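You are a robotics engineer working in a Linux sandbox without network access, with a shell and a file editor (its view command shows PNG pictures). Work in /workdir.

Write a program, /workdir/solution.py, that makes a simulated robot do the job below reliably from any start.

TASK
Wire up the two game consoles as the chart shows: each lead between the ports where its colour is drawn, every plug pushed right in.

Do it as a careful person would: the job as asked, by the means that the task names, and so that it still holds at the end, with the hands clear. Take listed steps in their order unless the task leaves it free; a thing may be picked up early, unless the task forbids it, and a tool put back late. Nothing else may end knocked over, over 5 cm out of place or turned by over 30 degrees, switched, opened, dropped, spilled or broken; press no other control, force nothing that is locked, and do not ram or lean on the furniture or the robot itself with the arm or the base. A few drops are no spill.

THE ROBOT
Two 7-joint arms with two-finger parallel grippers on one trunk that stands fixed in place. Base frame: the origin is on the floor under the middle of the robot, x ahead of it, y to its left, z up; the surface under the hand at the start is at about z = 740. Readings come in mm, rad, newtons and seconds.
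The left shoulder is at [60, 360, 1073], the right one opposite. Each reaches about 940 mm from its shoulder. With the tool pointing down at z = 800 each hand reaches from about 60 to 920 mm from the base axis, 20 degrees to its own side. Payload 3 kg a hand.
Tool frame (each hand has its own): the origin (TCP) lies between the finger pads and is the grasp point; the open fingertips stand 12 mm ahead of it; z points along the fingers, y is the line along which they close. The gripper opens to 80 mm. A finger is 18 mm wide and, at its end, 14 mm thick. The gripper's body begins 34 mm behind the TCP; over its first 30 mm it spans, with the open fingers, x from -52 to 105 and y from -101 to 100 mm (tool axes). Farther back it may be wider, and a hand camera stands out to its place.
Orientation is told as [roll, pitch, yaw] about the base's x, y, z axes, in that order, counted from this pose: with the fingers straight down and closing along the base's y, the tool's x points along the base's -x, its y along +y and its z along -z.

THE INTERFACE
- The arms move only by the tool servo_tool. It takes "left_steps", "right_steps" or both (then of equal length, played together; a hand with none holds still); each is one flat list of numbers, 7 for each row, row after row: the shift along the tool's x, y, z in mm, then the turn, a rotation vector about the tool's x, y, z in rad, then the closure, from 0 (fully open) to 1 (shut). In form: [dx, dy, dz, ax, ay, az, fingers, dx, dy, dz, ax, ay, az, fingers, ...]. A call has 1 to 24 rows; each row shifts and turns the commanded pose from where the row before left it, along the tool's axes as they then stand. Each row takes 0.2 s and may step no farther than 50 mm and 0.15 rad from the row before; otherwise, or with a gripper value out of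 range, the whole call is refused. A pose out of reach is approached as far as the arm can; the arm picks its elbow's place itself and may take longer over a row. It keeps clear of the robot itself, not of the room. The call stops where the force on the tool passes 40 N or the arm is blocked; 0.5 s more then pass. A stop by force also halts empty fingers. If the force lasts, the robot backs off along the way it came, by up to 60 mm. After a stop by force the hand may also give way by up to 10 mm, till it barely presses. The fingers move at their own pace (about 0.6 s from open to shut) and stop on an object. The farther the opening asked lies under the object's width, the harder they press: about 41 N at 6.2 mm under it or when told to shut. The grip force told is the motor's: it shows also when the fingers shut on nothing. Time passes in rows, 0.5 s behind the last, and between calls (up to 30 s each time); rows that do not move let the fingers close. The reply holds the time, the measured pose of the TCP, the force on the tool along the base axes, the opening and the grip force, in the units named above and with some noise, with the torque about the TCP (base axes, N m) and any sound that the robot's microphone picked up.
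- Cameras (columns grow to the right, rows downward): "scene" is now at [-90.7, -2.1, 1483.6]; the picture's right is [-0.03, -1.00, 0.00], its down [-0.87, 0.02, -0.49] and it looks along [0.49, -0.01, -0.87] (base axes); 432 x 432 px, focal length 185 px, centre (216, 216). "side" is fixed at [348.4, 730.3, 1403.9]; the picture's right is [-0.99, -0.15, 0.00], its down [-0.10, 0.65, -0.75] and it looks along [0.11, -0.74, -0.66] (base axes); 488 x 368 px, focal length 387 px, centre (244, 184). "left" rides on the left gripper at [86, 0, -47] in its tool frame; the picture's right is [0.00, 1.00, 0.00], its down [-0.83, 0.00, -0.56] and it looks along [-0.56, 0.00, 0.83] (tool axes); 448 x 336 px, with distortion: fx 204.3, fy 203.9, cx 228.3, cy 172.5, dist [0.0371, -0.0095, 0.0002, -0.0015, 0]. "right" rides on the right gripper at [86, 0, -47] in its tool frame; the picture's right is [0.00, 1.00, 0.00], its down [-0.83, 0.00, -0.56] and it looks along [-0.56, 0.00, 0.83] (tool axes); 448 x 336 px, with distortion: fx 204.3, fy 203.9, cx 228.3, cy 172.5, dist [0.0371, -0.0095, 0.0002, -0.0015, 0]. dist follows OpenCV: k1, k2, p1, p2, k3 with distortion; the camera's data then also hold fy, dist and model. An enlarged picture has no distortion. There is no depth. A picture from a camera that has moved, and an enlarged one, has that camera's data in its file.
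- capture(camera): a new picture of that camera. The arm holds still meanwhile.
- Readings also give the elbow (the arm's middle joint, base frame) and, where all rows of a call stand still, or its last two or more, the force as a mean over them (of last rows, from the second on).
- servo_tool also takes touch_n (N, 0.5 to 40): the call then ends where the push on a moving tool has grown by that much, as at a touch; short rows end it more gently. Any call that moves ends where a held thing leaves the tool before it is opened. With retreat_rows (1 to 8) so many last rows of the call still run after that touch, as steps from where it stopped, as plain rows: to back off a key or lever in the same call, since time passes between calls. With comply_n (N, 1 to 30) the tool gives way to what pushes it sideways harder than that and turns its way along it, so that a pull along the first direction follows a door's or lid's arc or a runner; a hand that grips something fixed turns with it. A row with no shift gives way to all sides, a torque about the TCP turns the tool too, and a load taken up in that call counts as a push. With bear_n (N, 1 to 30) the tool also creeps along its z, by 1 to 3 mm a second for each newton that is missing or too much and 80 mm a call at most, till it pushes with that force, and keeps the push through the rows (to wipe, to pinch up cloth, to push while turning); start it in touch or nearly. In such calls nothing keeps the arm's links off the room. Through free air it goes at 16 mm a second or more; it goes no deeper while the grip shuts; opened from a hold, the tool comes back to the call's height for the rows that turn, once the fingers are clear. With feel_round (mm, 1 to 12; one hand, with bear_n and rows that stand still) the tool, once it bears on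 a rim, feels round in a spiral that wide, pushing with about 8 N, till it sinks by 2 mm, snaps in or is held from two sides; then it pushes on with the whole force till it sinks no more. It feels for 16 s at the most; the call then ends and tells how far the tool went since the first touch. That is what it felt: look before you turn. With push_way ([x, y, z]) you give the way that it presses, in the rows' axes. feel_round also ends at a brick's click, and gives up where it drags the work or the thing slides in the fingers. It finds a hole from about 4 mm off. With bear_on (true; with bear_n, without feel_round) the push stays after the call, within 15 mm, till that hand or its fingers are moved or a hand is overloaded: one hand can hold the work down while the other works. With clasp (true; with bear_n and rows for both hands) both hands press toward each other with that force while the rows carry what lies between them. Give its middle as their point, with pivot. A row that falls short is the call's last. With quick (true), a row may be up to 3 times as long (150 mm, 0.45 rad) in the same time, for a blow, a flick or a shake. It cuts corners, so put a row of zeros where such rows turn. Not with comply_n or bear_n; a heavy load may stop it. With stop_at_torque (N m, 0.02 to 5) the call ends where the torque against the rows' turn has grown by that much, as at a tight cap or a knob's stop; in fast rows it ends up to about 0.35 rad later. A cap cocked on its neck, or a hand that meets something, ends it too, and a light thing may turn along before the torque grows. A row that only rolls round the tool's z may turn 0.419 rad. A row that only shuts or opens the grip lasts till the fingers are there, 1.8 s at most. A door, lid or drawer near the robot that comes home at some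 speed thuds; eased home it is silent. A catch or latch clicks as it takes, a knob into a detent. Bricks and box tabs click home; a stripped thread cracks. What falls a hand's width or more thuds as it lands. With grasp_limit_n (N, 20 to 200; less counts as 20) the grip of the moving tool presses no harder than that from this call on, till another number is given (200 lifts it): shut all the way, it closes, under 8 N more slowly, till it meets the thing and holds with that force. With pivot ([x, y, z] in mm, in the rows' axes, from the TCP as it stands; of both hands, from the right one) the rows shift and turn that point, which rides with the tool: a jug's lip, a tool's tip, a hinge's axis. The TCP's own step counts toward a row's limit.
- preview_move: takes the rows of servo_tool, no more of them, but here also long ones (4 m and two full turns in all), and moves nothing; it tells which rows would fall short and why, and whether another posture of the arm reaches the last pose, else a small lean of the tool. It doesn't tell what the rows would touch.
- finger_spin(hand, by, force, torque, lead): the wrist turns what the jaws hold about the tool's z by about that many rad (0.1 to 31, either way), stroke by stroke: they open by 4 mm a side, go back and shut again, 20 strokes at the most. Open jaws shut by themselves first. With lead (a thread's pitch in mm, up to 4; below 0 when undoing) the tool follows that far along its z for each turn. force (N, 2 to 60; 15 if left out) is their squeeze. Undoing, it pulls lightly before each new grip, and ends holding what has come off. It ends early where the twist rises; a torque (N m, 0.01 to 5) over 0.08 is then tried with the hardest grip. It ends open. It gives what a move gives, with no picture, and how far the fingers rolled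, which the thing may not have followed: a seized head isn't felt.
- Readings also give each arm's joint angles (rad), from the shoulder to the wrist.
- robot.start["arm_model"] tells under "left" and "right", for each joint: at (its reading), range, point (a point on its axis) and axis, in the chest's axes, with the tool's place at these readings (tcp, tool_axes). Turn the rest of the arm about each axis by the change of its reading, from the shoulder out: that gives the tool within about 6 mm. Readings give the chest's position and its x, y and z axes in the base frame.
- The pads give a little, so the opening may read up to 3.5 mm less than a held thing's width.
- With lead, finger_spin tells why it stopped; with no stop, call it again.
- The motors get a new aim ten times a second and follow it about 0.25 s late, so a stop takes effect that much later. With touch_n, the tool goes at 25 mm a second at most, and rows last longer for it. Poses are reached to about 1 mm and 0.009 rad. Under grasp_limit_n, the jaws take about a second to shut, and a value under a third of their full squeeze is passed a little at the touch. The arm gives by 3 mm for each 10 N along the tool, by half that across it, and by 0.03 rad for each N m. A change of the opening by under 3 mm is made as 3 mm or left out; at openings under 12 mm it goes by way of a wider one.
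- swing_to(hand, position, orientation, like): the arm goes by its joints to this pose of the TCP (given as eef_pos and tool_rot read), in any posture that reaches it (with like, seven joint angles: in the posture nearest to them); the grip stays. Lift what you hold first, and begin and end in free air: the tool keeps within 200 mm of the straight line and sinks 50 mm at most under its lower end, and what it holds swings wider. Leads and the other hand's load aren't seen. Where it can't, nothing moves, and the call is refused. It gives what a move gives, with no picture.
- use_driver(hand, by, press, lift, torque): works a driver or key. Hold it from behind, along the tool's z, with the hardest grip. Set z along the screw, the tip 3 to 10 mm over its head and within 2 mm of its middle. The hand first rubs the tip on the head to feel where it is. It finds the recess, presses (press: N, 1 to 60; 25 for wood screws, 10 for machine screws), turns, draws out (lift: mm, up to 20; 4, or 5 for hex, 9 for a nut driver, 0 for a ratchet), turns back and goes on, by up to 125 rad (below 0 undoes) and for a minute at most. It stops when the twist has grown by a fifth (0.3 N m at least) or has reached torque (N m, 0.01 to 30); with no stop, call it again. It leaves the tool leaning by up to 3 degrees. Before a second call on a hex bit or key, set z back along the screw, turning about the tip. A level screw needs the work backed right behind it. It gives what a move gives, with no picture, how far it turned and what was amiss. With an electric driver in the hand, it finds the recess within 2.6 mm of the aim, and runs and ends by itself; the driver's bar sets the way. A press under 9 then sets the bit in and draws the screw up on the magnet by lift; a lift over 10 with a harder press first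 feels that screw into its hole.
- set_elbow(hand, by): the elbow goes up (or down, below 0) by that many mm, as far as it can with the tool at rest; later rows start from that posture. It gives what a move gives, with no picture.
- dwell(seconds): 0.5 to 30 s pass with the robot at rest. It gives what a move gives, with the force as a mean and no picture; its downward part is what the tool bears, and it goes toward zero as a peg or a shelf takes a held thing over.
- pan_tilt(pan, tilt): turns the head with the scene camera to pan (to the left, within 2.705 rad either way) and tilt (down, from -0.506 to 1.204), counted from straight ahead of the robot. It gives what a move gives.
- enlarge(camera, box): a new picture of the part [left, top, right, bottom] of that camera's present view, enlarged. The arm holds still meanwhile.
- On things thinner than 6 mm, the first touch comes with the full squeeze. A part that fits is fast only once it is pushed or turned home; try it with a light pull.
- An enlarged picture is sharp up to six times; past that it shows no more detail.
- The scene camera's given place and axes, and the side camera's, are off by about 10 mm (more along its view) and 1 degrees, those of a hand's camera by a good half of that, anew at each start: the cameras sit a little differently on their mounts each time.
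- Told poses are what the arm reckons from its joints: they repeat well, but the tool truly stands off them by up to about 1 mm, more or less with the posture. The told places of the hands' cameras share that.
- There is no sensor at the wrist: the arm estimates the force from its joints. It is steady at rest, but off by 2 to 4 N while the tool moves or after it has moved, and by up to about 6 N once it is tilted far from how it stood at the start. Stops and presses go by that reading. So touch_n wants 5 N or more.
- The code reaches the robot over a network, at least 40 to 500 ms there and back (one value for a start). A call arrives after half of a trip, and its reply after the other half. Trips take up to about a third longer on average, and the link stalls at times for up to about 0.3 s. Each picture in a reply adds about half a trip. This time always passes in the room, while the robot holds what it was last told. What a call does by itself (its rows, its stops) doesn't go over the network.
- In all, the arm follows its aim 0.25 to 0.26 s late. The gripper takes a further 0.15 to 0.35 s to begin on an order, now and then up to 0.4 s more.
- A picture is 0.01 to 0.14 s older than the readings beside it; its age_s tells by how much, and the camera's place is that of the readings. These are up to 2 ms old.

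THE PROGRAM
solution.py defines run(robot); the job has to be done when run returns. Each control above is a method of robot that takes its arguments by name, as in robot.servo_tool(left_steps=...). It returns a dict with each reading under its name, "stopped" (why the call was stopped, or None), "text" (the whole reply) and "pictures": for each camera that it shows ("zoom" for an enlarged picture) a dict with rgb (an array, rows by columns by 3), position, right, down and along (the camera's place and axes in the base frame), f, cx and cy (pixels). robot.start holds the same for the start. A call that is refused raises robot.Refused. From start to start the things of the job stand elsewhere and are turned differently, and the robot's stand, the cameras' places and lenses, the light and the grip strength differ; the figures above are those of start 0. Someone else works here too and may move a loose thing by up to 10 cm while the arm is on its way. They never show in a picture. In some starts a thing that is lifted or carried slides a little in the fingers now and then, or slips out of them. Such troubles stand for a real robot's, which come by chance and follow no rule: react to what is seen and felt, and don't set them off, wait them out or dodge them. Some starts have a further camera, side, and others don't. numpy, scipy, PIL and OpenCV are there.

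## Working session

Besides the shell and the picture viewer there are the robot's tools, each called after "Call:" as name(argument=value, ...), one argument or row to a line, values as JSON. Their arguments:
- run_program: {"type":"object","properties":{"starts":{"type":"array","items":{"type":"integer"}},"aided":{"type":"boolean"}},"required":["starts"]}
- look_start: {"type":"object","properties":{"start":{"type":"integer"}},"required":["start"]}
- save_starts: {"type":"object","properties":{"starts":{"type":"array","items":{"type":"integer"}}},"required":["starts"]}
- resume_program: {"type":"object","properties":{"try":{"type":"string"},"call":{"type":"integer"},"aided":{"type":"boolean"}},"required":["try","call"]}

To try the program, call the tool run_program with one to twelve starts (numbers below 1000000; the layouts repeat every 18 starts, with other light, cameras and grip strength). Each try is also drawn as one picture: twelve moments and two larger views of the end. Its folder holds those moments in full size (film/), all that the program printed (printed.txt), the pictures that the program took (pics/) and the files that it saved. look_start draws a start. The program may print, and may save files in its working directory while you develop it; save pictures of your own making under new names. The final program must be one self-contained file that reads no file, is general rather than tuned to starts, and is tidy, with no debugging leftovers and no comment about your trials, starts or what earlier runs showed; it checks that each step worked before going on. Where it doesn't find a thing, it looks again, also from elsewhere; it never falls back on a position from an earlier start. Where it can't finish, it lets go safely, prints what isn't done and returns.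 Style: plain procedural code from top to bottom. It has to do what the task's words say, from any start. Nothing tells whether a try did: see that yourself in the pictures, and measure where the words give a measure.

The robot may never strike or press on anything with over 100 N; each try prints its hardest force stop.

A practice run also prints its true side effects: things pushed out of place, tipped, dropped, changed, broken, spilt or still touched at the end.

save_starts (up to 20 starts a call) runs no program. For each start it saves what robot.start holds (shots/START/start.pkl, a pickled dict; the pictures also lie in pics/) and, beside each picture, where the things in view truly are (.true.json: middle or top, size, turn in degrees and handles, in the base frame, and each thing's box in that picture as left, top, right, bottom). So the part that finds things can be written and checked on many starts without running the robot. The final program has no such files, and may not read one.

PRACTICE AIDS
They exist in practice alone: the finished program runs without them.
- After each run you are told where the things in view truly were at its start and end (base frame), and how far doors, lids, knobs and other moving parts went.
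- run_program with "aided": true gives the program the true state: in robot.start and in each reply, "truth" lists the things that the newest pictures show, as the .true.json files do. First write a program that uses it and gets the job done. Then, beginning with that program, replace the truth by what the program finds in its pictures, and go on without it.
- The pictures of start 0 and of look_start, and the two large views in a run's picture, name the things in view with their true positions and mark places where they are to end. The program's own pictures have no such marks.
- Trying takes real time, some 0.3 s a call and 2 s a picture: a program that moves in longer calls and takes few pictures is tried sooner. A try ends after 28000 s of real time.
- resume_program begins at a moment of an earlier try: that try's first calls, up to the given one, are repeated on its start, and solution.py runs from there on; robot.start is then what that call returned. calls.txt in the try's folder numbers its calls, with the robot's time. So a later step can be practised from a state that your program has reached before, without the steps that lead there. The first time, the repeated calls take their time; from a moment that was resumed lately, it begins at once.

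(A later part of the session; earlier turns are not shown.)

View /workdir/tmp/m_side_0.png

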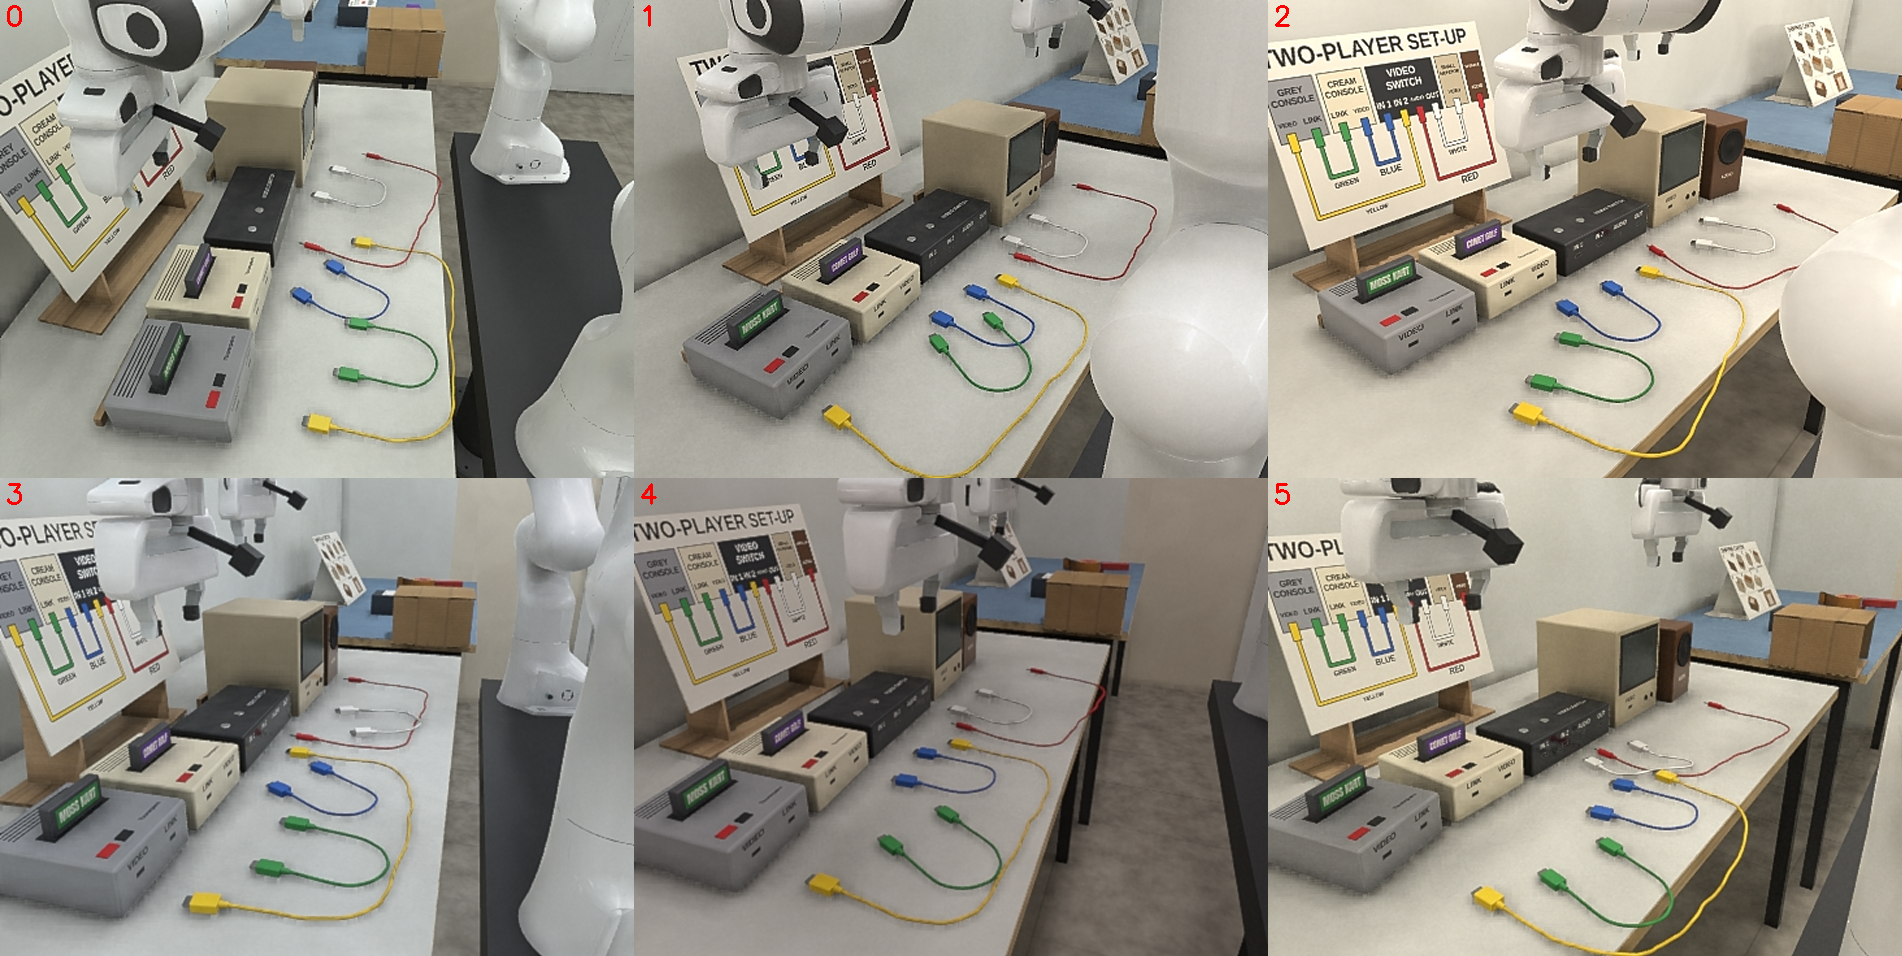

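View /workdir/tmp/m_side_6.png

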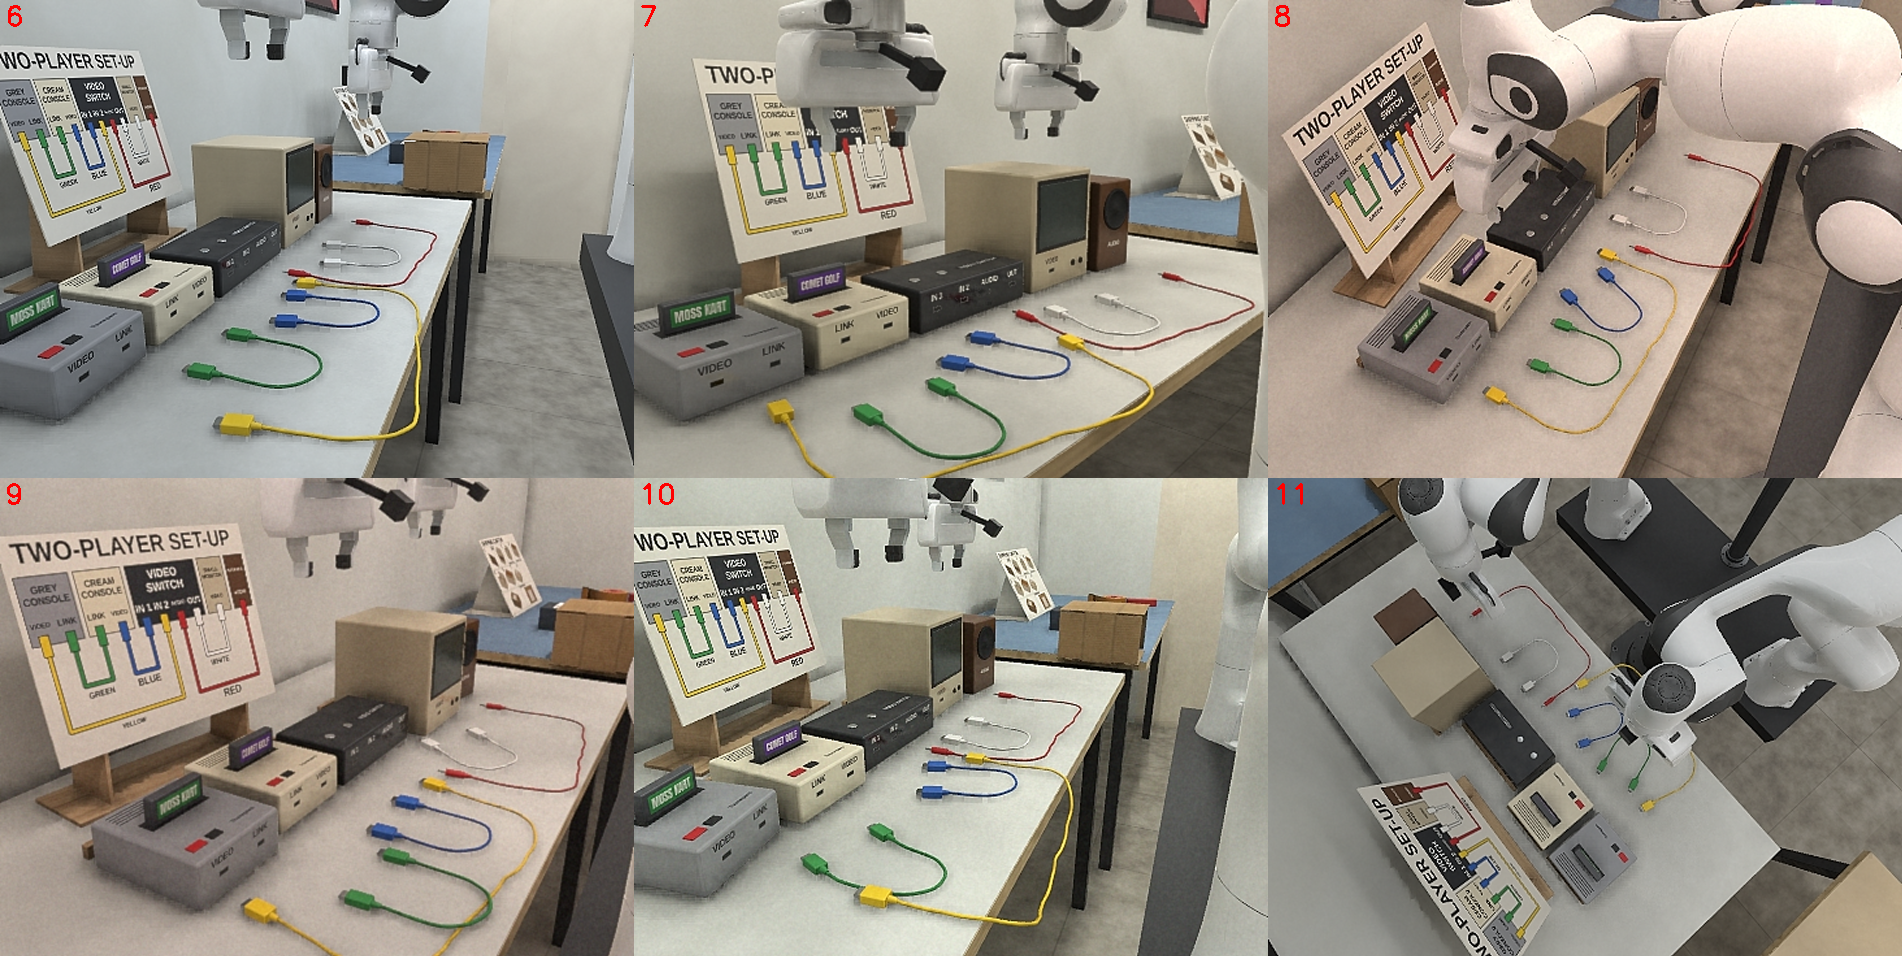

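View /workdir/tmp/m_side_12.png

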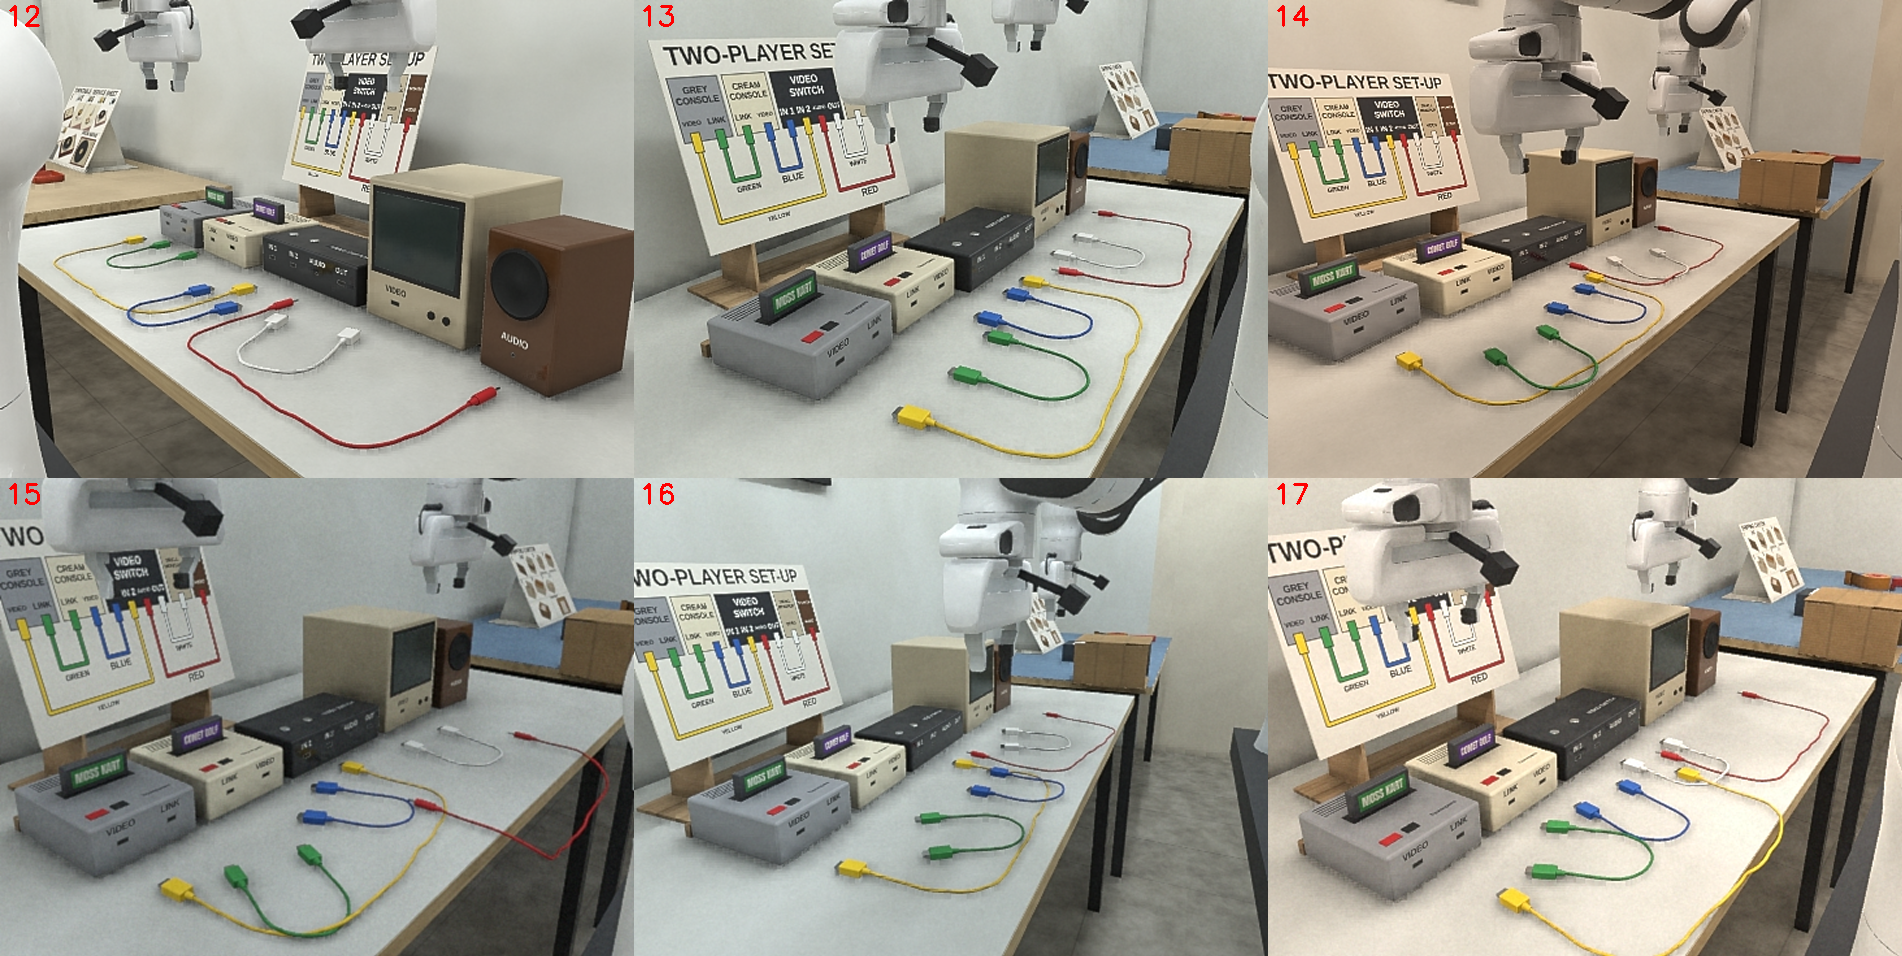

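View /workdir/tmp/m_scene_0.png

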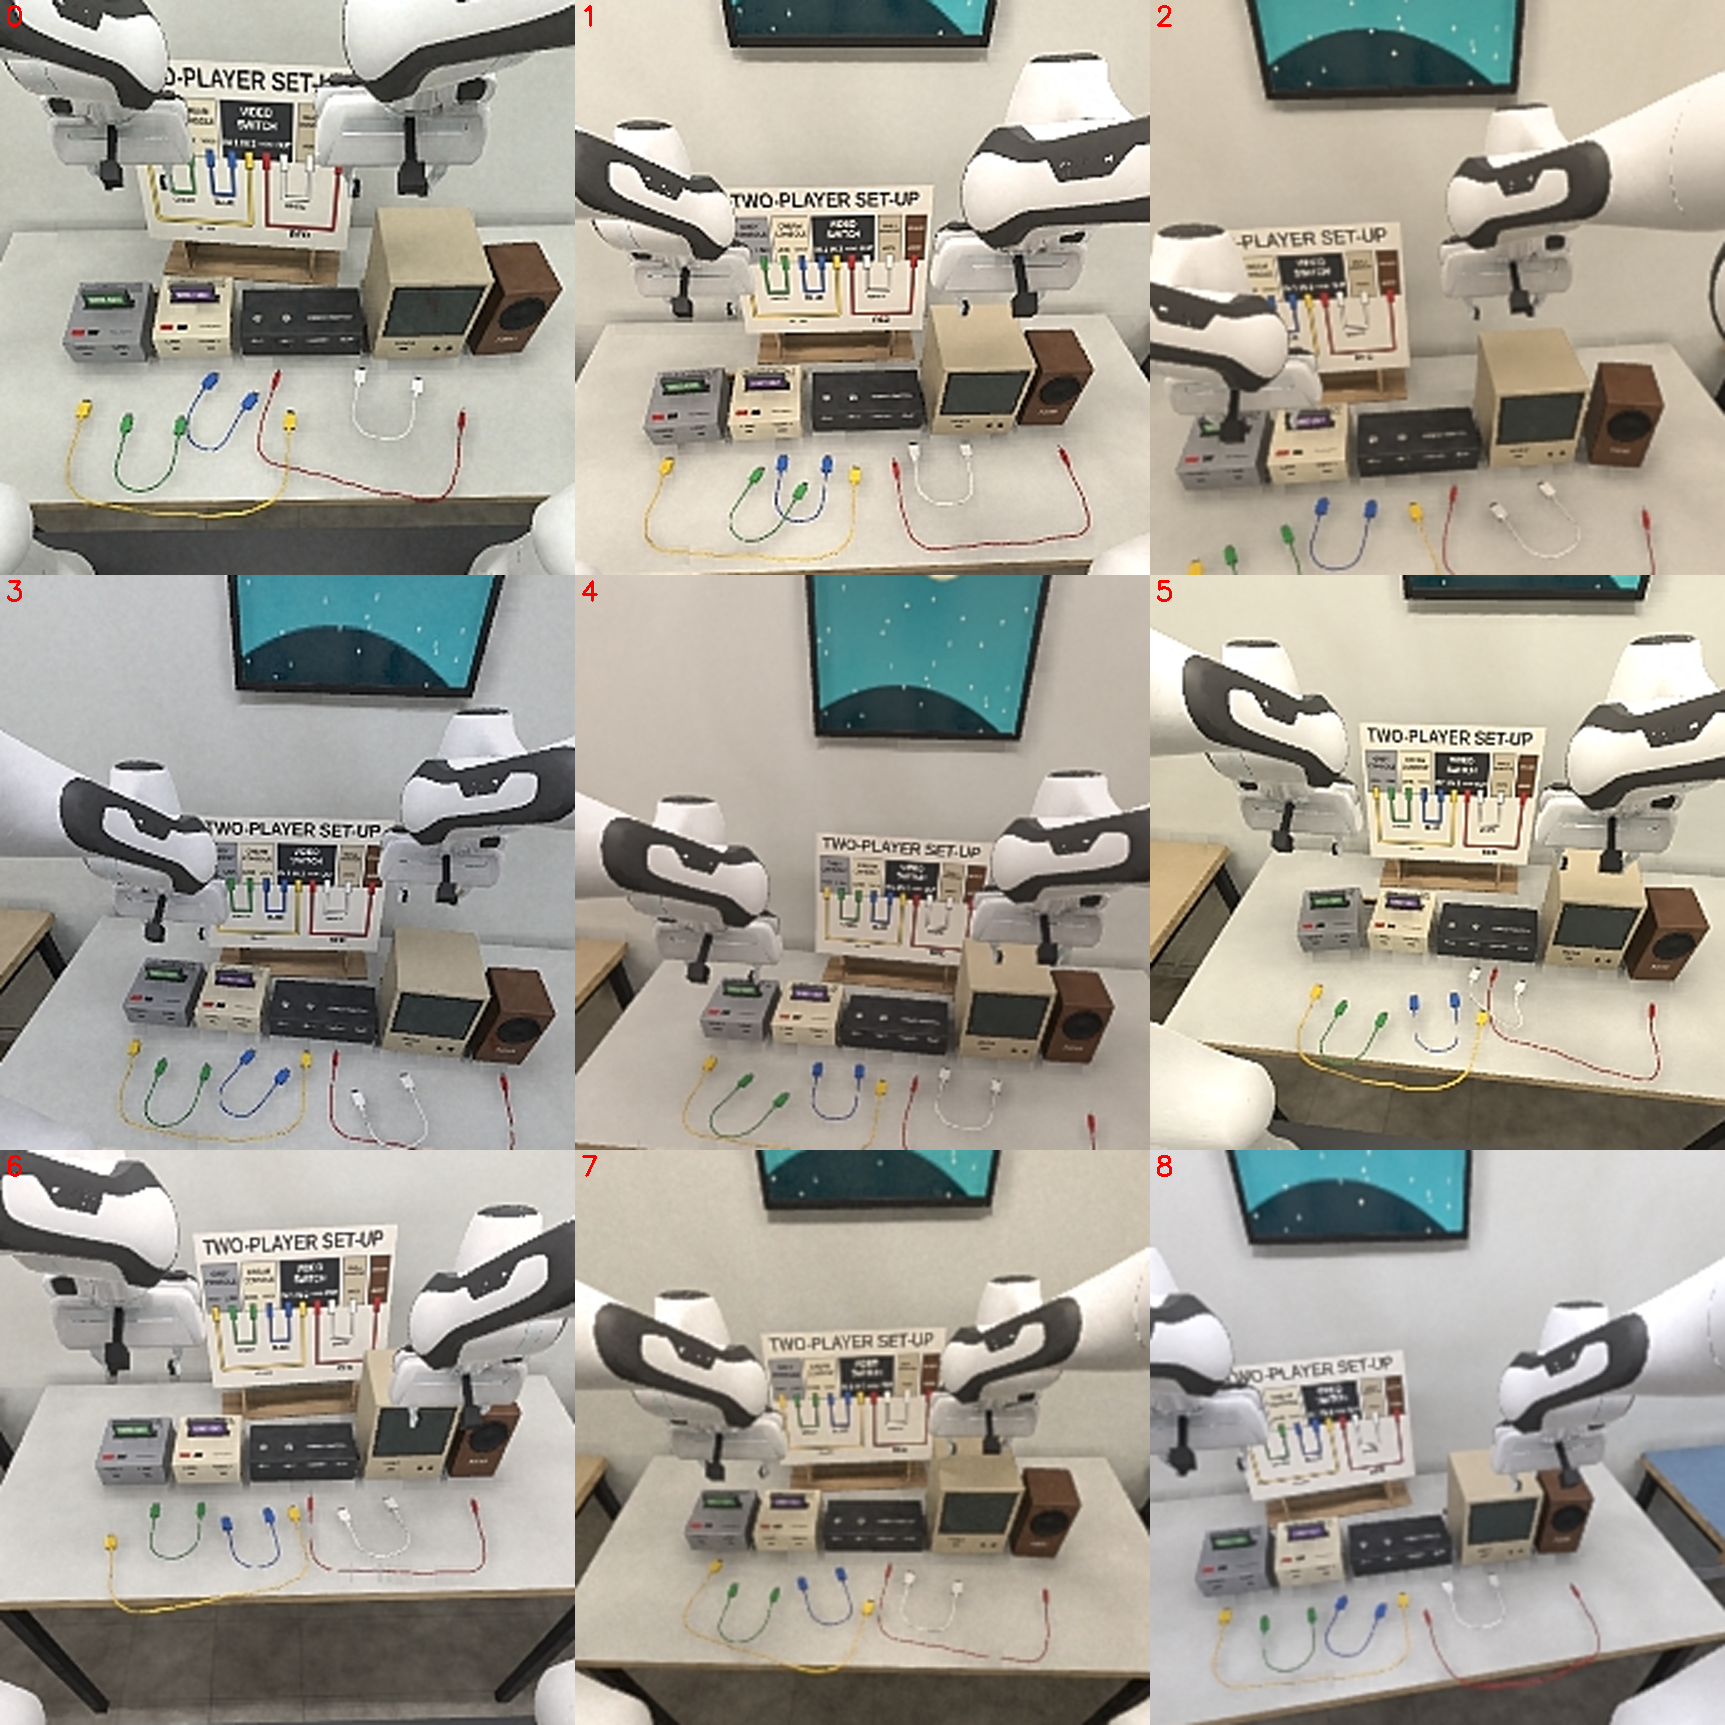

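```bash
cd /workdir; cat > tmp/tr.py <<'E'
import json,pickle,glob
for s in range(18):
    th={}
    for f in glob.glob(f'shots/{s}/pics/*.true.json'):
        for t in json.load(open(f))['things']:
            th[(t['name'],tuple(t['centre']))]=t
    d=pickle.load(open(f'shots/{s}/start.pkl','rb'))
    print(s,'chest',d['chest position'],'L',d['left_eef_pos'],d['left_tool_rot'],'R',d['right_eef_pos'],'scene',d['pictures']['scene']['position'],round(d['pictures']['scene']['f']),'hand f',round(d['pictures']['left']['f']),d['pictures']['left']['rgb'].shape, d['arm_model']['left']['point'][0])
    print('   ','; '.join(f"{t['name'][:7]} {[int(x) for x in t['centre']]} {t.get('yaw'):.0f}"+(f" T{t['tilt']}" if t['tilt'] not in(90,0) else '') for k,t in sorted(th.items()) if 'lead' not in t['name']))
E
python3 tmp/tr.py
```

```text
0 chest [-0.1, 0.1, 1072.9] L [642.5, 229.3, 1038.7] [0.0, 0.0, 0.0] R [501.7, -147.3, 1113.6] scene [ -90.7   -2.1 1483.6] 185 hand f 204 (336, 448, 3) [60.0, 360.0, 0.0]
    blue pl [413, 63, 746] -122; blue pl [462, 142, 746] -122; cream c [610, 175, 790] -90; green p [359, 190, 745] -94; green p [366, 290, 745] -94; red plu [369, -335, 746] -106; red plu [466, 12, 746] -106; white p [442, -261, 746] -104; white p [468, -153, 746] -104; yellow  [367, -13, 746] -95; yellow  [399, 376, 746] -95
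1 chest [0.1, 0.1, 1073.2] L [612.7, 256.9, 1008.0] [0.0, 0.0, 0.0] R [466.5, -223.2, 1101.9] scene [ -81.2   -3.7 1493.7] 173 hand f 204 (336, 448, 3) [60.0, 360.0, 0.0]
    blue pl [434, 48, 746] -94; blue pl [441, 141, 746] -95; cream c [594, 178, 790] -88; green p [373, 101, 746] -116 T88; green p [414, 192, 745] -116; red plu [421, -94, 746] -87; red plu [442, -453, 746] -87; white p [460, -247, 746] -91; white p [462, -136, 746] -91; yellow  [405, -9, 746] -96; yellow  [443, 379, 746] -96
2 chest [0.1, 0.1, 1073.0] L [514.7, 198.0, 1004.8] [0.0, 0.0, 0.0] R [663.1, -189.8, 1081.7] scene [ -71.9   -8.5 1507.2] 203 hand f 204 (336, 448, 3) [60.0, 360.0, 0.0]
    blue pl [542, 58, 746] -100; blue pl [557, 150, 746] -100; green p [464, 301, 745] -69; green p [500, 208, 745] -69; red plu [473, -449, 746] -105; red plu [566, -101, 746] -105; small m [725, -268, 841] -90; white p [511, -181, 746] -67; white p [554, -284, 746] -67; yellow  [438, 354, 746] -77; yellow  [527, -26, 746] -77
3 chest [0.1, 0.1, 1073.1] L [534.8, 293.7, 1021.2] [0.0, 0.0, -0.001] R [616.9, -164.2, 1077.7] scene [ -75.9    9.6 1501.2] 169 hand f 204 (336, 448, 3) [60.0, 360.0, 0.0]
    blue pl [413, 86, 746] -117; blue pl [455, 169, 746] -117; green p [404, 251, 745] -94; green p [406, 351, 745] -92; red plu [456, -386, 746] -93; red plu [476, -27, 746] -93; small m [611, -217, 841] -92; white p [376, -78, 746] -69; white p [429, -181, 746] -69; yellow  [452, 427, 746] -81; yellow  [463, 38, 746] -89
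4 chest [0.0, 0.2, 1072.9] L [570.4, 305.6, 1048.5] [0.0, -0.001, 0.0] R [625.7, -199.8, 1080.2] scene [ -67.9    9.2 1514.5] 189 hand f 204 (336, 448, 3) [60.0, 360.0, 0.0]
    blue pl [644, 180, 746] -88; blue pl [648, 87, 746] -88; green p [552, 241, 745] -117; green p [597, 330, 745] -117; red plu [561, -390, 746] -100; red plu [625, -37, 746] -100; small m [822, -220, 841] -90; white p [632, -209, 746] -103; white p [656, -101, 746] -103; yellow  [605, 35, 746] -95; yellow  [637, 424, 746] -95
5 chest [-0.0, 0.1, 1073.0] L [562.6, 344.0, 1066.0] [0.0, 0.0, 0.0] R [541.5, -148.7, 1081.0] scene [ -83.3   10.9 1492.1] 166 hand f 204 (336, 448, 3) [60.0, 360.0, 0.0]
    blue pl [468, 160, 746] -79; blue pl [486, 69, 746] -79; green p [413, 225, 745] -102; green p [433, 323, 745] -102; red plu [513, -370, 746] -100; red plu [577, -15, 746] -100; small m [725, -218, 841] -90; white p [541, -77, 746] -104; white p [569, 31, 746] -104; yellow  [443, 4, 746] -95; yellow  [473, 393, 746] -94
6 chest [-0.2, -0.0, 1073.0] L [586.1, 211.0, 1108.3] [0.0, 0.0, 0.0] R [581.5, -267.0, 1009.1] scene [ -83.7   -1.6 1490.7] 188 hand f 204 (336, 448, 3) [60.0, 360.0, 0.0]
    blue pl [596, 128, 746] -77; blue pl [616, 38, 746] -77; green p [638, 287, 745] -89; green p [640, 187, 745] -89; red plu [633, -414, 746] -93; red plu [653, -54, 746] -93; small m [825, -268, 841] -90; white p [610, -125, 746] -73; white p [642, -231, 746] -73; yellow  [550, 367, 746] -80; yellow  [620, -17, 746] -80
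7 chest [-0.2, 0.0, 1073.0] L [568.8, 263.2, 1022.5] [0.0, 0.0, 0.002] R [666.9, -196.4, 1009.5] scene [ -78.6    2.7 1496.9] 165 hand f 204 (336, 448, 3) [60.0, 360.0, 0.0]
    blue pl [520, 174, 746] -71; blue pl [549, 86, 746] -71; green p [486, 234, 745] -96; green p [496, 334, 745] -96; red plu [498, -381, 746] -101; red plu [564, -27, 746] -101; small m [725, -218, 841] -90; white p [512, -183, 746] -104; white p [538, -76, 746] -104; yellow  [452, 19, 746] -107; yellow  [569, 391, 746] -107
8 chest [-0.1, 0.0, 1073.1] L [602.9, 214.2, 1113.0] [0.0, 0.0, 0.002] R [563.5, -342.7, 1042.4] scene [ -76.1  -17.  1502.5] 175 hand f 204 (336, 448, 3) [60.0, 360.0, 0.0]
    blue pl [559, -20, 746] -115; blue pl [598, 64, 746] -115; green p [570, 230, 745] -87; green p [576, 130, 745] -87; red plu [526, -120, 746] -87; red plu [537, -474, 746] -89; small m [764, -320, 841] -91; white p [601, -183, 746] -90; white p [602, -294, 746] -90; yellow  [580, -74, 746] -94; yellow  [606, 315, 746] -94
9 chest [0.1, -0.1, 1072.9] L [499.4, 179.7, 1091.6] [0.0, 0.0, 0.0] R [562.3, -280.1, 1104.4] scene [ -87.1   -2.1 1487.2] 213 hand f 204 (336, 448, 3) [60.0, 360.0, 0.0]
    blue pl [410, 172, 746] -85; blue pl [419, 79, 746] -85; green p [369, 317, 745] -85; green p [371, 217, 745] -86; red plu [396, -50, 746] -82; red plu [443, -407, 746] -82; small m [597, -268, 841] -91; white p [421, -240, 746] -119; white p [475, -142, 746] -119; yellow  [407, 4, 746] -97; yellow  [451, 391, 746] -94
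10 chest [-0.1, -0.0, 1073.0] L [475.2, 252.0, 1099.1] [0.0, -0.002, 0.006] R [621.6, -266.0, 1050.4] scene [-9.0600e+01  7.0000e-01  1.4837e+03] 171 hand f 204 (336, 448, 3) [60.0, 360.0, 0.0]
    blue pl [483, 101, 746] -69; blue pl [516, 14, 746] -69; green p [494, 230, 745] -111; green p [530, 324, 745] -111; red plu [541, -46, 746] -90; red plu [542, -405, 746] -90; small m [725, -268, 841] -90; white p [537, -215, 746] -91; white p [539, -104, 746] -91; yellow  [432, 347, 746] -84; yellow  [469, -41, 746] -86
11 chest [0.2, 0.1, 1072.9] L [501.2, 233.9, 1040.6] [0.0, 0.0, 0.0] R [584.0, -211.1, 1071.6] scene [ -75.5   10.6 1502. ] 202 hand f 204 (336, 448, 3) [60.0, 360.0, 0.0]
    blue pl [550, 66, 746] -112; blue pl [585, 152, 746] -112; green p [554, 327, 745] -71; green p [587, 233, 745] -71; red plu [578, -366, 746] -91; red plu [586, -6, 746] -91; small m [775, -218, 841] -90; white p [592, -191, 746] -94; white p [601, -80, 746] -94; yellow  [476, 15, 746] -103; yellow  [563, 395, 746] -103
12 chest [-0.0, -0.0, 1073.0] L [519.6, 200.8, 1058.7] [0.0, 0.002, 0.0] R [597.6, -196.5, 1069.0] scene [-7.5900e+01 -1.4000e+00  1.5005e+03] 209 hand f 204 (336, 448, 3) [60.0, 360.0, 0.0]
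    blue pl [474, -44, 746] -94; blue pl [483, 49, 746] -94; green p [562, 334, 745] -88; green p [565, 234, 745] -88; red plu [550, -444, 746] -90; red plu [550, -84, 746] -90; small m [725, -268, 841] -90; white p [500, -131, 746] -67; white p [543, -234, 746] -67; yellow  [536, 400, 746] -90; yellow  [539, 10, 746] -90
13 chest [-0.2, 0.0, 1072.8] L [495.4, 246.5, 1023.8] [0.0, 0.0, 0.0] R [560.7, -199.3, 1106.0] scene [ -82.8   -5.4 1491.9] 186 hand f 204 (336, 448, 3) [60.0, 360.0, 0.0]
    blue pl [437, 149, 746] -89; blue pl [439, 56, 746] -89; green p [392, 288, 745] -85; green p [400, 189, 745] -85; red plu [409, -70, 746] -82; red plu [462, -426, 746] -82; small m [625, -268, 841] -90; white p [442, -250, 746] -90; white p [443, -139, 746] -90; yellow  [399, 386, 746] -84; yellow  [439, -2, 746] -84
14 chest [-0.0, -0.1, 1072.9] L [501.5, 239.6, 1006.0] [0.0, 0.0, 0.0] R [601.8, -312.3, 1004.6] scene [-6.7300e+01 -1.1000e+00  1.5148e+03] 180 hand f 204 (336, 448, 3) [60.0, 360.0, 0.0]
    blue pl [578, 127, 746] -82; blue pl [590, 35, 746] -82; green p [537, 199, 745] -101; green p [549, 294, 745] -103; red plu [667, -410, 746] -93; red plu [675, -51, 746] -89; small m [825, -268, 841] -90; white p [583, -226, 746] -115; white p [630, -125, 746] -115; yellow  [608, -20, 746] -93; yellow  [632, 369, 746] -93
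15 chest [-0.0, 0.0, 1073.0] L [620.5, 319.2, 1062.6] [0.0, 0.0, 0.002] R [544.0, -222.4, 1019.2] scene [ -76.7    5.7 1499.7] 200 hand f 204 (336, 448, 3) [60.0, 360.0, 0.0]
    blue pl [521, 155, 746] -62; blue pl [564, 73, 746] -62; green p [468, 231, 745] -111; green p [504, 319, 745] -113; red plu [423, -326, 746] -91; red plu [426, 29, 746] -92 T88; small m [725, -268, 841] -90; white p [536, -264, 746] -96; white p [548, -153, 746] -96; yellow  [534, 377, 746] -86; yellow  [577, -11, 746] -84
16 chest [0.0, 0.1, 1072.8] L [494.0, 277.0, 1009.2] [0.0, 0.0, 0.002] R [556.2, -285.6, 1016.3] scene [ -74.4   -4.8 1503. ] 215 hand f 204 (336, 448, 3) [60.0, 360.0, 0.0]
    blue pl [574, 17, 746] -91; blue pl [575, 110, 746] -89; green p [551, 314, 745] -54; green p [608, 232, 745] -53; red plu [586, -410, 746] -100; red plu [649, -56, 746] -100; small m [825, -268, 841] -90; white p [600, -130, 746] -72; white p [634, -235, 746] -72; yellow  [634, 394, 746] -86; yellow  [651, 4, 746] -85
17 chest [-0.0, -0.1, 1073.2] L [591.5, 342.5, 1042.2] [-0.001, 0.0, 0.003] R [589.3, -191.6, 1005.9] scene [ -92.6    7.2 1482.2] 171 hand f 204 (336, 448, 3) [60.0, 360.0, 0.0]
    blue pl [481, 92, 746] -100; blue pl [498, 184, 746] -100; green p [464, 330, 745] -63; green p [509, 241, 745] -63; red plu [470, -401, 746] -92; red plu [481, -41, 746] -92; small m [675, -218, 841] -90; white p [495, -86, 746] -92; white p [512, 25, 746] -94; yellow  [423, 4, 747] -97 T88; yellow  [460, 392, 746] -96
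```

```bash
cd /workdir
cat > solution.py <<'E'
import numpy as np, pickle, cv2
from scipy.spatial.transform import Rotation as Rot
R0=np.diag([-1.,1,-1])
S={}
def rot(rpy): return Rot.from_euler('xyz',rpy).as_matrix()@R0
def pose(h): return np.array(S['r'][h+'_eef_pos'],float), rot(S['r'][h+'_tool_rot'])
def move(robot,h,p,R,g=0.0,step=40,**kw):
    p0,R_0=pose(h)
    p=np.array(p,float)
    rv=Rot.from_matrix(R_0.T@R).as_rotvec()
    n=int(max(1,np.ceil(np.linalg.norm(p-p0)/step),np.ceil(np.linalg.norm(rv)/0.12)))
    rows=[];Rc=R_0
    for i in range(n):
        rows+=list(Rc.T@(p-p0)/n)+list(rv/n)+[g]
        Rc=Rc@Rot.from_rotvec(rv/n).as_matrix()
    r=robot.servo_tool(**{h+'_steps':[float(x) for x in rows]},**kw)
    S['r']=r
    print(h,'to',p,'->',r[h+'_eef_pos'],r[h+'_tool_rot'],r['stopped'],r[h+'_force'],r['clock'],list(r['pictures']))
    return r
def keep(name,r):
    pickle.dump(r,open(name+'.pkl','wb'))
def run(robot):
    S['r']=robot.start
    print(robot.start.get('truth'))
    r=move(robot,'right',[400,-350,1050],rot([0,0,0]))
    print(r['text']); print(r.keys())
    r=move(robot,'left',[400,380,1050],rot([0,0,0]))
    r=robot.capture(camera='scene'); keep('scene',r); print(r['text'])
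    r=robot.enlarge(camera='scene',box=[180,70,252,142]); keep('chart',r); print(r['text'],{k:(v if k!='rgb' else v.shape) for k,v in r['pictures']['zoom'].items()})
    for i,y in enumerate([350,175,0]):
        move(robot,'left',[450,y,860],rot([0,-0.7,0]))
        r=robot.capture(camera='left'); keep(f'L{i}',r)
        r=robot.enlarge(camera='left',box=[112,40,336,208]); keep(f'LZ{i}',r)
        print(r['text'],{k:(v if k!='rgb' else v.shape) for k,v in r['pictures']['zoom'].items()})
    move(robot,'left',[420,376,820],rot([0,0,0]))
    r=robot.capture(camera='left'); keep(f'LP',r)
    move(robot,'left',[400,380,1000],rot([0,0,0]))
    for i,y in enumerate([-50,-200,-380]):
        move(robot,'right',[430,y,860],rot([0,-0.7,0]))
        r=robot.capture(camera='right'); keep(f'R{i}',r)
        r=robot.enlarge(camera='right',box=[112,40,336,208]); keep(f'RZ{i}',r)
E
```

```text
(no output)
```

Call:
run_program(
  starts=[0],
  aided=true,
)

```text
start 0: the program ran to its end; ended at 27 s after 25 calls; force stops 0; side effects: none; picture: runs/002_start0/film.png
truly, at the start (base frame, mm): yellow lead middle [243.0, 192.0, 733.0]; yellow plug middle [399.0, 376.0, 746.0], turned -95.0 degrees; yellow plug middle [367.0, -13.0, 746.0], turned -95.0 degrees; green lead middle [278.0, 246.0, 743.0]; green plug middle [366.0, 290.0, 745.0], turned -94.0 degrees; green plug middle [359.0, 190.0, 745.0], turned -94.0 degrees; blue lead middle [363.0, 139.0, 743.0]; blue plug middle [462.0, 142.0, 746.0], turned -122.0 degrees; blue plug middle [413.0, 63.0, 746.0], turned -122.0 degrees; red lead middle [283.0, -124.0, 743.0]; red plug middle [466.0, 12.0, 746.0], turned -106.0 degrees; red plug middle [369.0, -335.0, 746.0], turned -106.0 degrees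; white lead middle [372.0, -186.0, 743.0]; white plug middle [468.0, -153.0, 746.0], turned -104.0 degrees; white plug middle [442.0, -261.0, 746.0], turned -104.0 degrees; cream console middle [610.0, 175.0, 790.0], turned -90.0 degrees
truly, at the end (base frame, mm): yellow lead middle [243.0, 192.0, 733.0]; yellow plug middle [399.0, 376.0, 746.0], turned -95.0 degrees; yellow plug middle [367.0, -13.0, 746.0], turned -95.0 degrees; green lead middle [278.0, 246.0, 743.0]; green plug middle [366.0, 290.0, 745.0], turned -94.0 degrees; green plug middle [359.0, 190.0, 745.0], turned -94.0 degrees; blue lead middle [363.0, 139.0, 743.0]; blue plug middle [462.0, 142.0, 746.0], turned -122.0 degrees; blue plug middle [413.0, 63.0, 746.0], turned -122.0 degrees; red lead middle [283.0, -124.0, 743.0]; red plug middle [466.0, 12.0, 746.0], turned -106.0 degrees; red plug middle [369.0, -335.0, 746.0], turned -106.0 degrees; white lead middle [372.0, -186.0, 743.0]; white plug middle [468.0, -153.0, 746.0], turned -104.0 degrees; white plug middle [442.0, -261.0, 746.0], turned -104.0 degrees; small monitor middle [615.0, -268.0, 841.0], turned -90.0 degrees
_gripper_width', 'left_grip_force', 'left_joint angles', 'left_elbow', 'right_eef_pos', 'right_tool_rot', 'right_force', 'right_moment', 'right_gripper_width', 'right_grip_force', 'right_joint angles', 'right_elbow', "right joints allow a turn about the tool's z of", 'chest position', 'chest axes', 'head pan, tilt', 'truth', 'pictures'])
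left to [ 400.  380. 1050.] -> [401.3, 379.5, 1051.2] [0.0, 0.0, 0.0] None [-0.7, 0.9, 1.9] 4.8 []
taken
6.00 times; it has an f, cx and cy of its own {'position': array([ -90.7,   -2.1, 1483.6]), 'right': array([-0.0288, -0.9996,  0.    ]), 'down': array([-0.8714,  0.0251, -0.49  ]), 'along': array([ 0.4898, -0.0141, -0.8717]), 'f': 1108.5, 'cx': 216.0, 'cy': 876.0, 'age_s': 0.042, 'rgb': (432, 432, 3)}
left to [450. 350. 860.] -> [448.7, 349.7, 858.8] [0.0, -0.698, 0.003] None [-1.1, 1.0, 0.5] 9.3 []
2.00 times; it has an f, cx and cy of its own {'position': array([351.6, 348.4, 840.1]), 'right': array([-0.0035,  1.    ,  0.0012]), 'down': array([ 2.717e-01, -1.000e-04,  9.624e-01]), 'along': array([ 0.9624,  0.0037, -0.2717]), 'f': 408.2, 'cx': 231.7, 'cy': 261.7, 'age_s': 0.04, 'rgb': (333, 448, 3)}
left to [450. 175. 860.] -> [449.8, 175.1, 860.4] [0.004, -0.7, -0.002] None [-1.1, 0.7, 0.3] 11.2 []
2.00 times; it has an f, cx and cy of its own {'position': array([352.8, 174.7, 841.8]), 'right': array([0.0018, 1.    , 0.0025]), 'down': array([ 0.2712, -0.0029,  0.9625]), 'along': array([ 0.9625, -0.0011, -0.2712]), 'f': 408.2, 'cx': 231.7, 'cy': 261.7, 'age_s': 0.026, 'rgb': (333, 448, 3)}
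left to [450.   0. 860.] -> [449.8, 0.5, 860.8] [0.005, -0.7, -0.002] None [0.2, 1.7, -0.6] 13.2 []
2.00 times; it has an f, cx and cy of its own {'position': array([ 3.528e+02, -2.000e-01,  8.420e+02]), 'right': array([0.0019, 1.    , 0.0025]), 'down': array([ 0.2708, -0.0029,  0.9627]), 'along': array([ 0.9627, -0.0011, -0.2708]), 'f': 408.2, 'cx': 231.7, 'cy': 261.7, 'age_s': 0.052, 'rgb': (333, 448, 3)}
left to [420. 376. 820.] -> [421.1, 374.6, 816.5] [-0.005, -0.004, -0.004] None [-1.5, 2.2, 1.5] 17.6 []
left to [ 400.  380. 1000.] -> [401.5, 381.3, 1000.4] [0.002, 0.005, -0.002] None [-0.5, 0.4, 0.6] 20.5 []
right to [430. -50. 860.] -> [430.6, -50.7, 860.0] [0.004, -0.698, -0.006] None [1.3, -2.4, 1.1] 23.4 []
right to [ 430. -200.  860.] -> [430.2, -187.9, 860.9] [-0.005, -0.703, 0.001] None [-0.6, -2.1, 2.1] 25.5 []
right to [ 430. -380.  860.] -> [430.3, -192.1, 861.7] [-0.005, -0.697, 0.003] None [1.5, -0.8, 1.8] 26.7 []
```

```bash
cd /workdir; ls runs/002_start0 runs/002_start0/*/; grep -v "^\[{" runs/002_start0/printed.txt | head -30 | cut -c1-400; cat runs/002_start0/calls.txt | cut -c1-200 | tail -8; python3 -c "
import pickle
for n in ['R0','R1','R2','L0','L2']:
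    d=pickle.load(open('runs/002_start0/'+n+'.pkl','rb')); print({k:v for k,v in d.items() if 'joint' in k or 'elbow' in k or k=='text'})
"
```

```text
runs/002_start0:
L0.pkl
L1.pkl
L2.pkl
LP.pkl
LZ0.pkl
LZ1.pkl
LZ2.pkl
R0.pkl
R1.pkl
R2.pkl
RZ0.pkl
RZ1.pkl
RZ2.pkl
calls.txt
chart.pkl
film
film.png
pics
printed.txt
scene.pkl
solution.py

runs/002_start0/film/:
00_0s.png
01_0s.png
02_5s.png
03_5s.png
04_11s.png
05_11s.png
06_18s.png
07_18s.png
08_23s.png
09_23s.png
10_27s.png
11_27s.png

runs/002_start0/pics/:
000_left.json
000_left.png
000_right.json
000_right.png
000_scene.json
000_scene.png
000_side.json
000_side.png
003_scene.json
003_scene.png
004_zoom.json
004_zoom.png
006_left.json
006_left.png
007_zoom.json
007_zoom.png
010_left.json
010_left.png
011_zoom.json
011_zoom.png
013_left.json
013_left.png
014_zoom.json
014_zoom.png
017_left.json
017_left.png
021_right.json
021_right.png
022_zoom.json
022_zoom.png
024_right.json
024_right.png
025_zoom.json
025_zoom.png
027_right.json
027_right.png
028_zoom.json
028_zoom.png
right to [ 400. -350. 1050.] -> [399.2, -350.2, 1049.6] [0.003, -0.002, 0.003] None [-1.1, -0.5, -0.1] 1.8 []
clock: 1.8
left_eef_pos: [642.6, 229.4, 1038.3]
left_tool_rot: [0.0, 0.0, 0.0]
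left_force: [-1.5, 1.6, 1.4]
left_moment: [-0.18, -0.23, -0.1]
left_gripper_width: 80.0
left_grip_force: 0.0
left_joint angles: [0.126, 0.176, 0.101, 1.929, -0.021, 1.037, 0.236]
left_elbow: [194.0, 335.2, 1370.0]
right_eef_pos: [399.2, -350.2, 1049.6]
right_tool_rot: [0.003, -0.002, 0.003]
right_force: [-1.1, -0.5, -0.1]
right_moment: [0.19, -0.08, -0.13]
right_gripper_width: 80.0
right_grip_force: 0.1
right_joint angles: [0.15, -0.648, -0.12, 2.731, -0.079, 1.052, 0.091]
right_elbow: [-62.2, -389.1, 1374.2]
right joints allow a turn about the tool's z of: [2.967, -4.538]
chest position: [-0.1, 0.2, 1072.9]
chest axes: [[1.0, 0.0, 0.0], [0.0, 1.0, -0.0001], [0.0, 0.0001, 1.0]]
head pan, tilt: [-0.028, 1.059]
dict_keys(['stopped', 'text', 'clock', 'left_eef_pos', 'left_tool_rot', 'left_force', 'left_moment', 'left_gripper_width', 'left_grip_force', 'left_joint angles', 'left_elbow', 'right_eef_pos', 'right_tool_rot', 'right_force', 'right_moment', 'right_gripper_width', 'right_grip_force', 'right_joint angles', 'right_elbow', "right joints allow a turn about the tool's z of", 'chest position', 'chest a
left to [ 400.  380. 1050.] -> [401.3, 379.5, 1051.2] [0.0, 0.0, 0.0] None [-0.7, 0.9, 1.9] 4.8 []
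taken
6.00 times; it has an f, cx and cy of its own {'position': array([ -90.7,   -2.1, 1483.6]), 'right': array([-0.0288, -0.9996,  0.    ]), 'down': array([-0.8714,  0.0251, -0.49  ]), 'along': array([ 0.4898, -0.0141, -0.8717]), 'f': 1108.5, 'cx': 216.0, 'cy': 876.0, 'age_s': 0.042, 'rgb': (432, 432, 3)}
left to [450. 350. 860.] -> [448.7, 349.7, 858.8] [0.0, -0.698, 0.003] None [-1.1, 1.0, 0.5] 9.3 []
2.00 times; it has an f, cx and cy of its own {'position': array([351.6, 348.4, 840.1]), 'right': array([-0.0035,  1.    ,  0.0012]), 'down': array([ 2.717e-01, -1.000e-04,  9.624e-01]), 'along': array([ 0.9624,  0.0037, -0.2717]), 'f': 408.2, 'cx': 231.7, 'cy': 261.7, 'age_s': 0.04, 'rgb': (333, 448, 3)}
left to [450. 175. 860.] -> [449.8, 175.1, 860.4] [0.004, -0.7, -0.002] None [-1.1, 0.7, 0.3] 11.2 []
2.00 times; it has an f, cx and cy of its own {'position': array([352.8, 174.7, 841.8]), 'right': array([0.0018, 1.    , 0.0025]), 'down': array([ 0.2712, -0.0029,  0.9625]), 'along': array([ 0.9625, -0.0011, -0.2712]), 'f': 408.2, 'cx': 231.7, 'cy': 261.7, 'age_s': 0.026, 'rgb': (333, 448, 3)}
18 23.5 s capture
19 23.6 s enlarge
20 25.5 s servo_tool
21 25.6 s capture
22 25.8 s enlarge
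23 26.7 s servo_tool
24 26.8 s capture
25 27.0 s enlarge
{'text': 'taken'}
{'text': 'taken'}
{'text': 'taken'}
{'text': 'taken'}
{'text': 'taken'}
```

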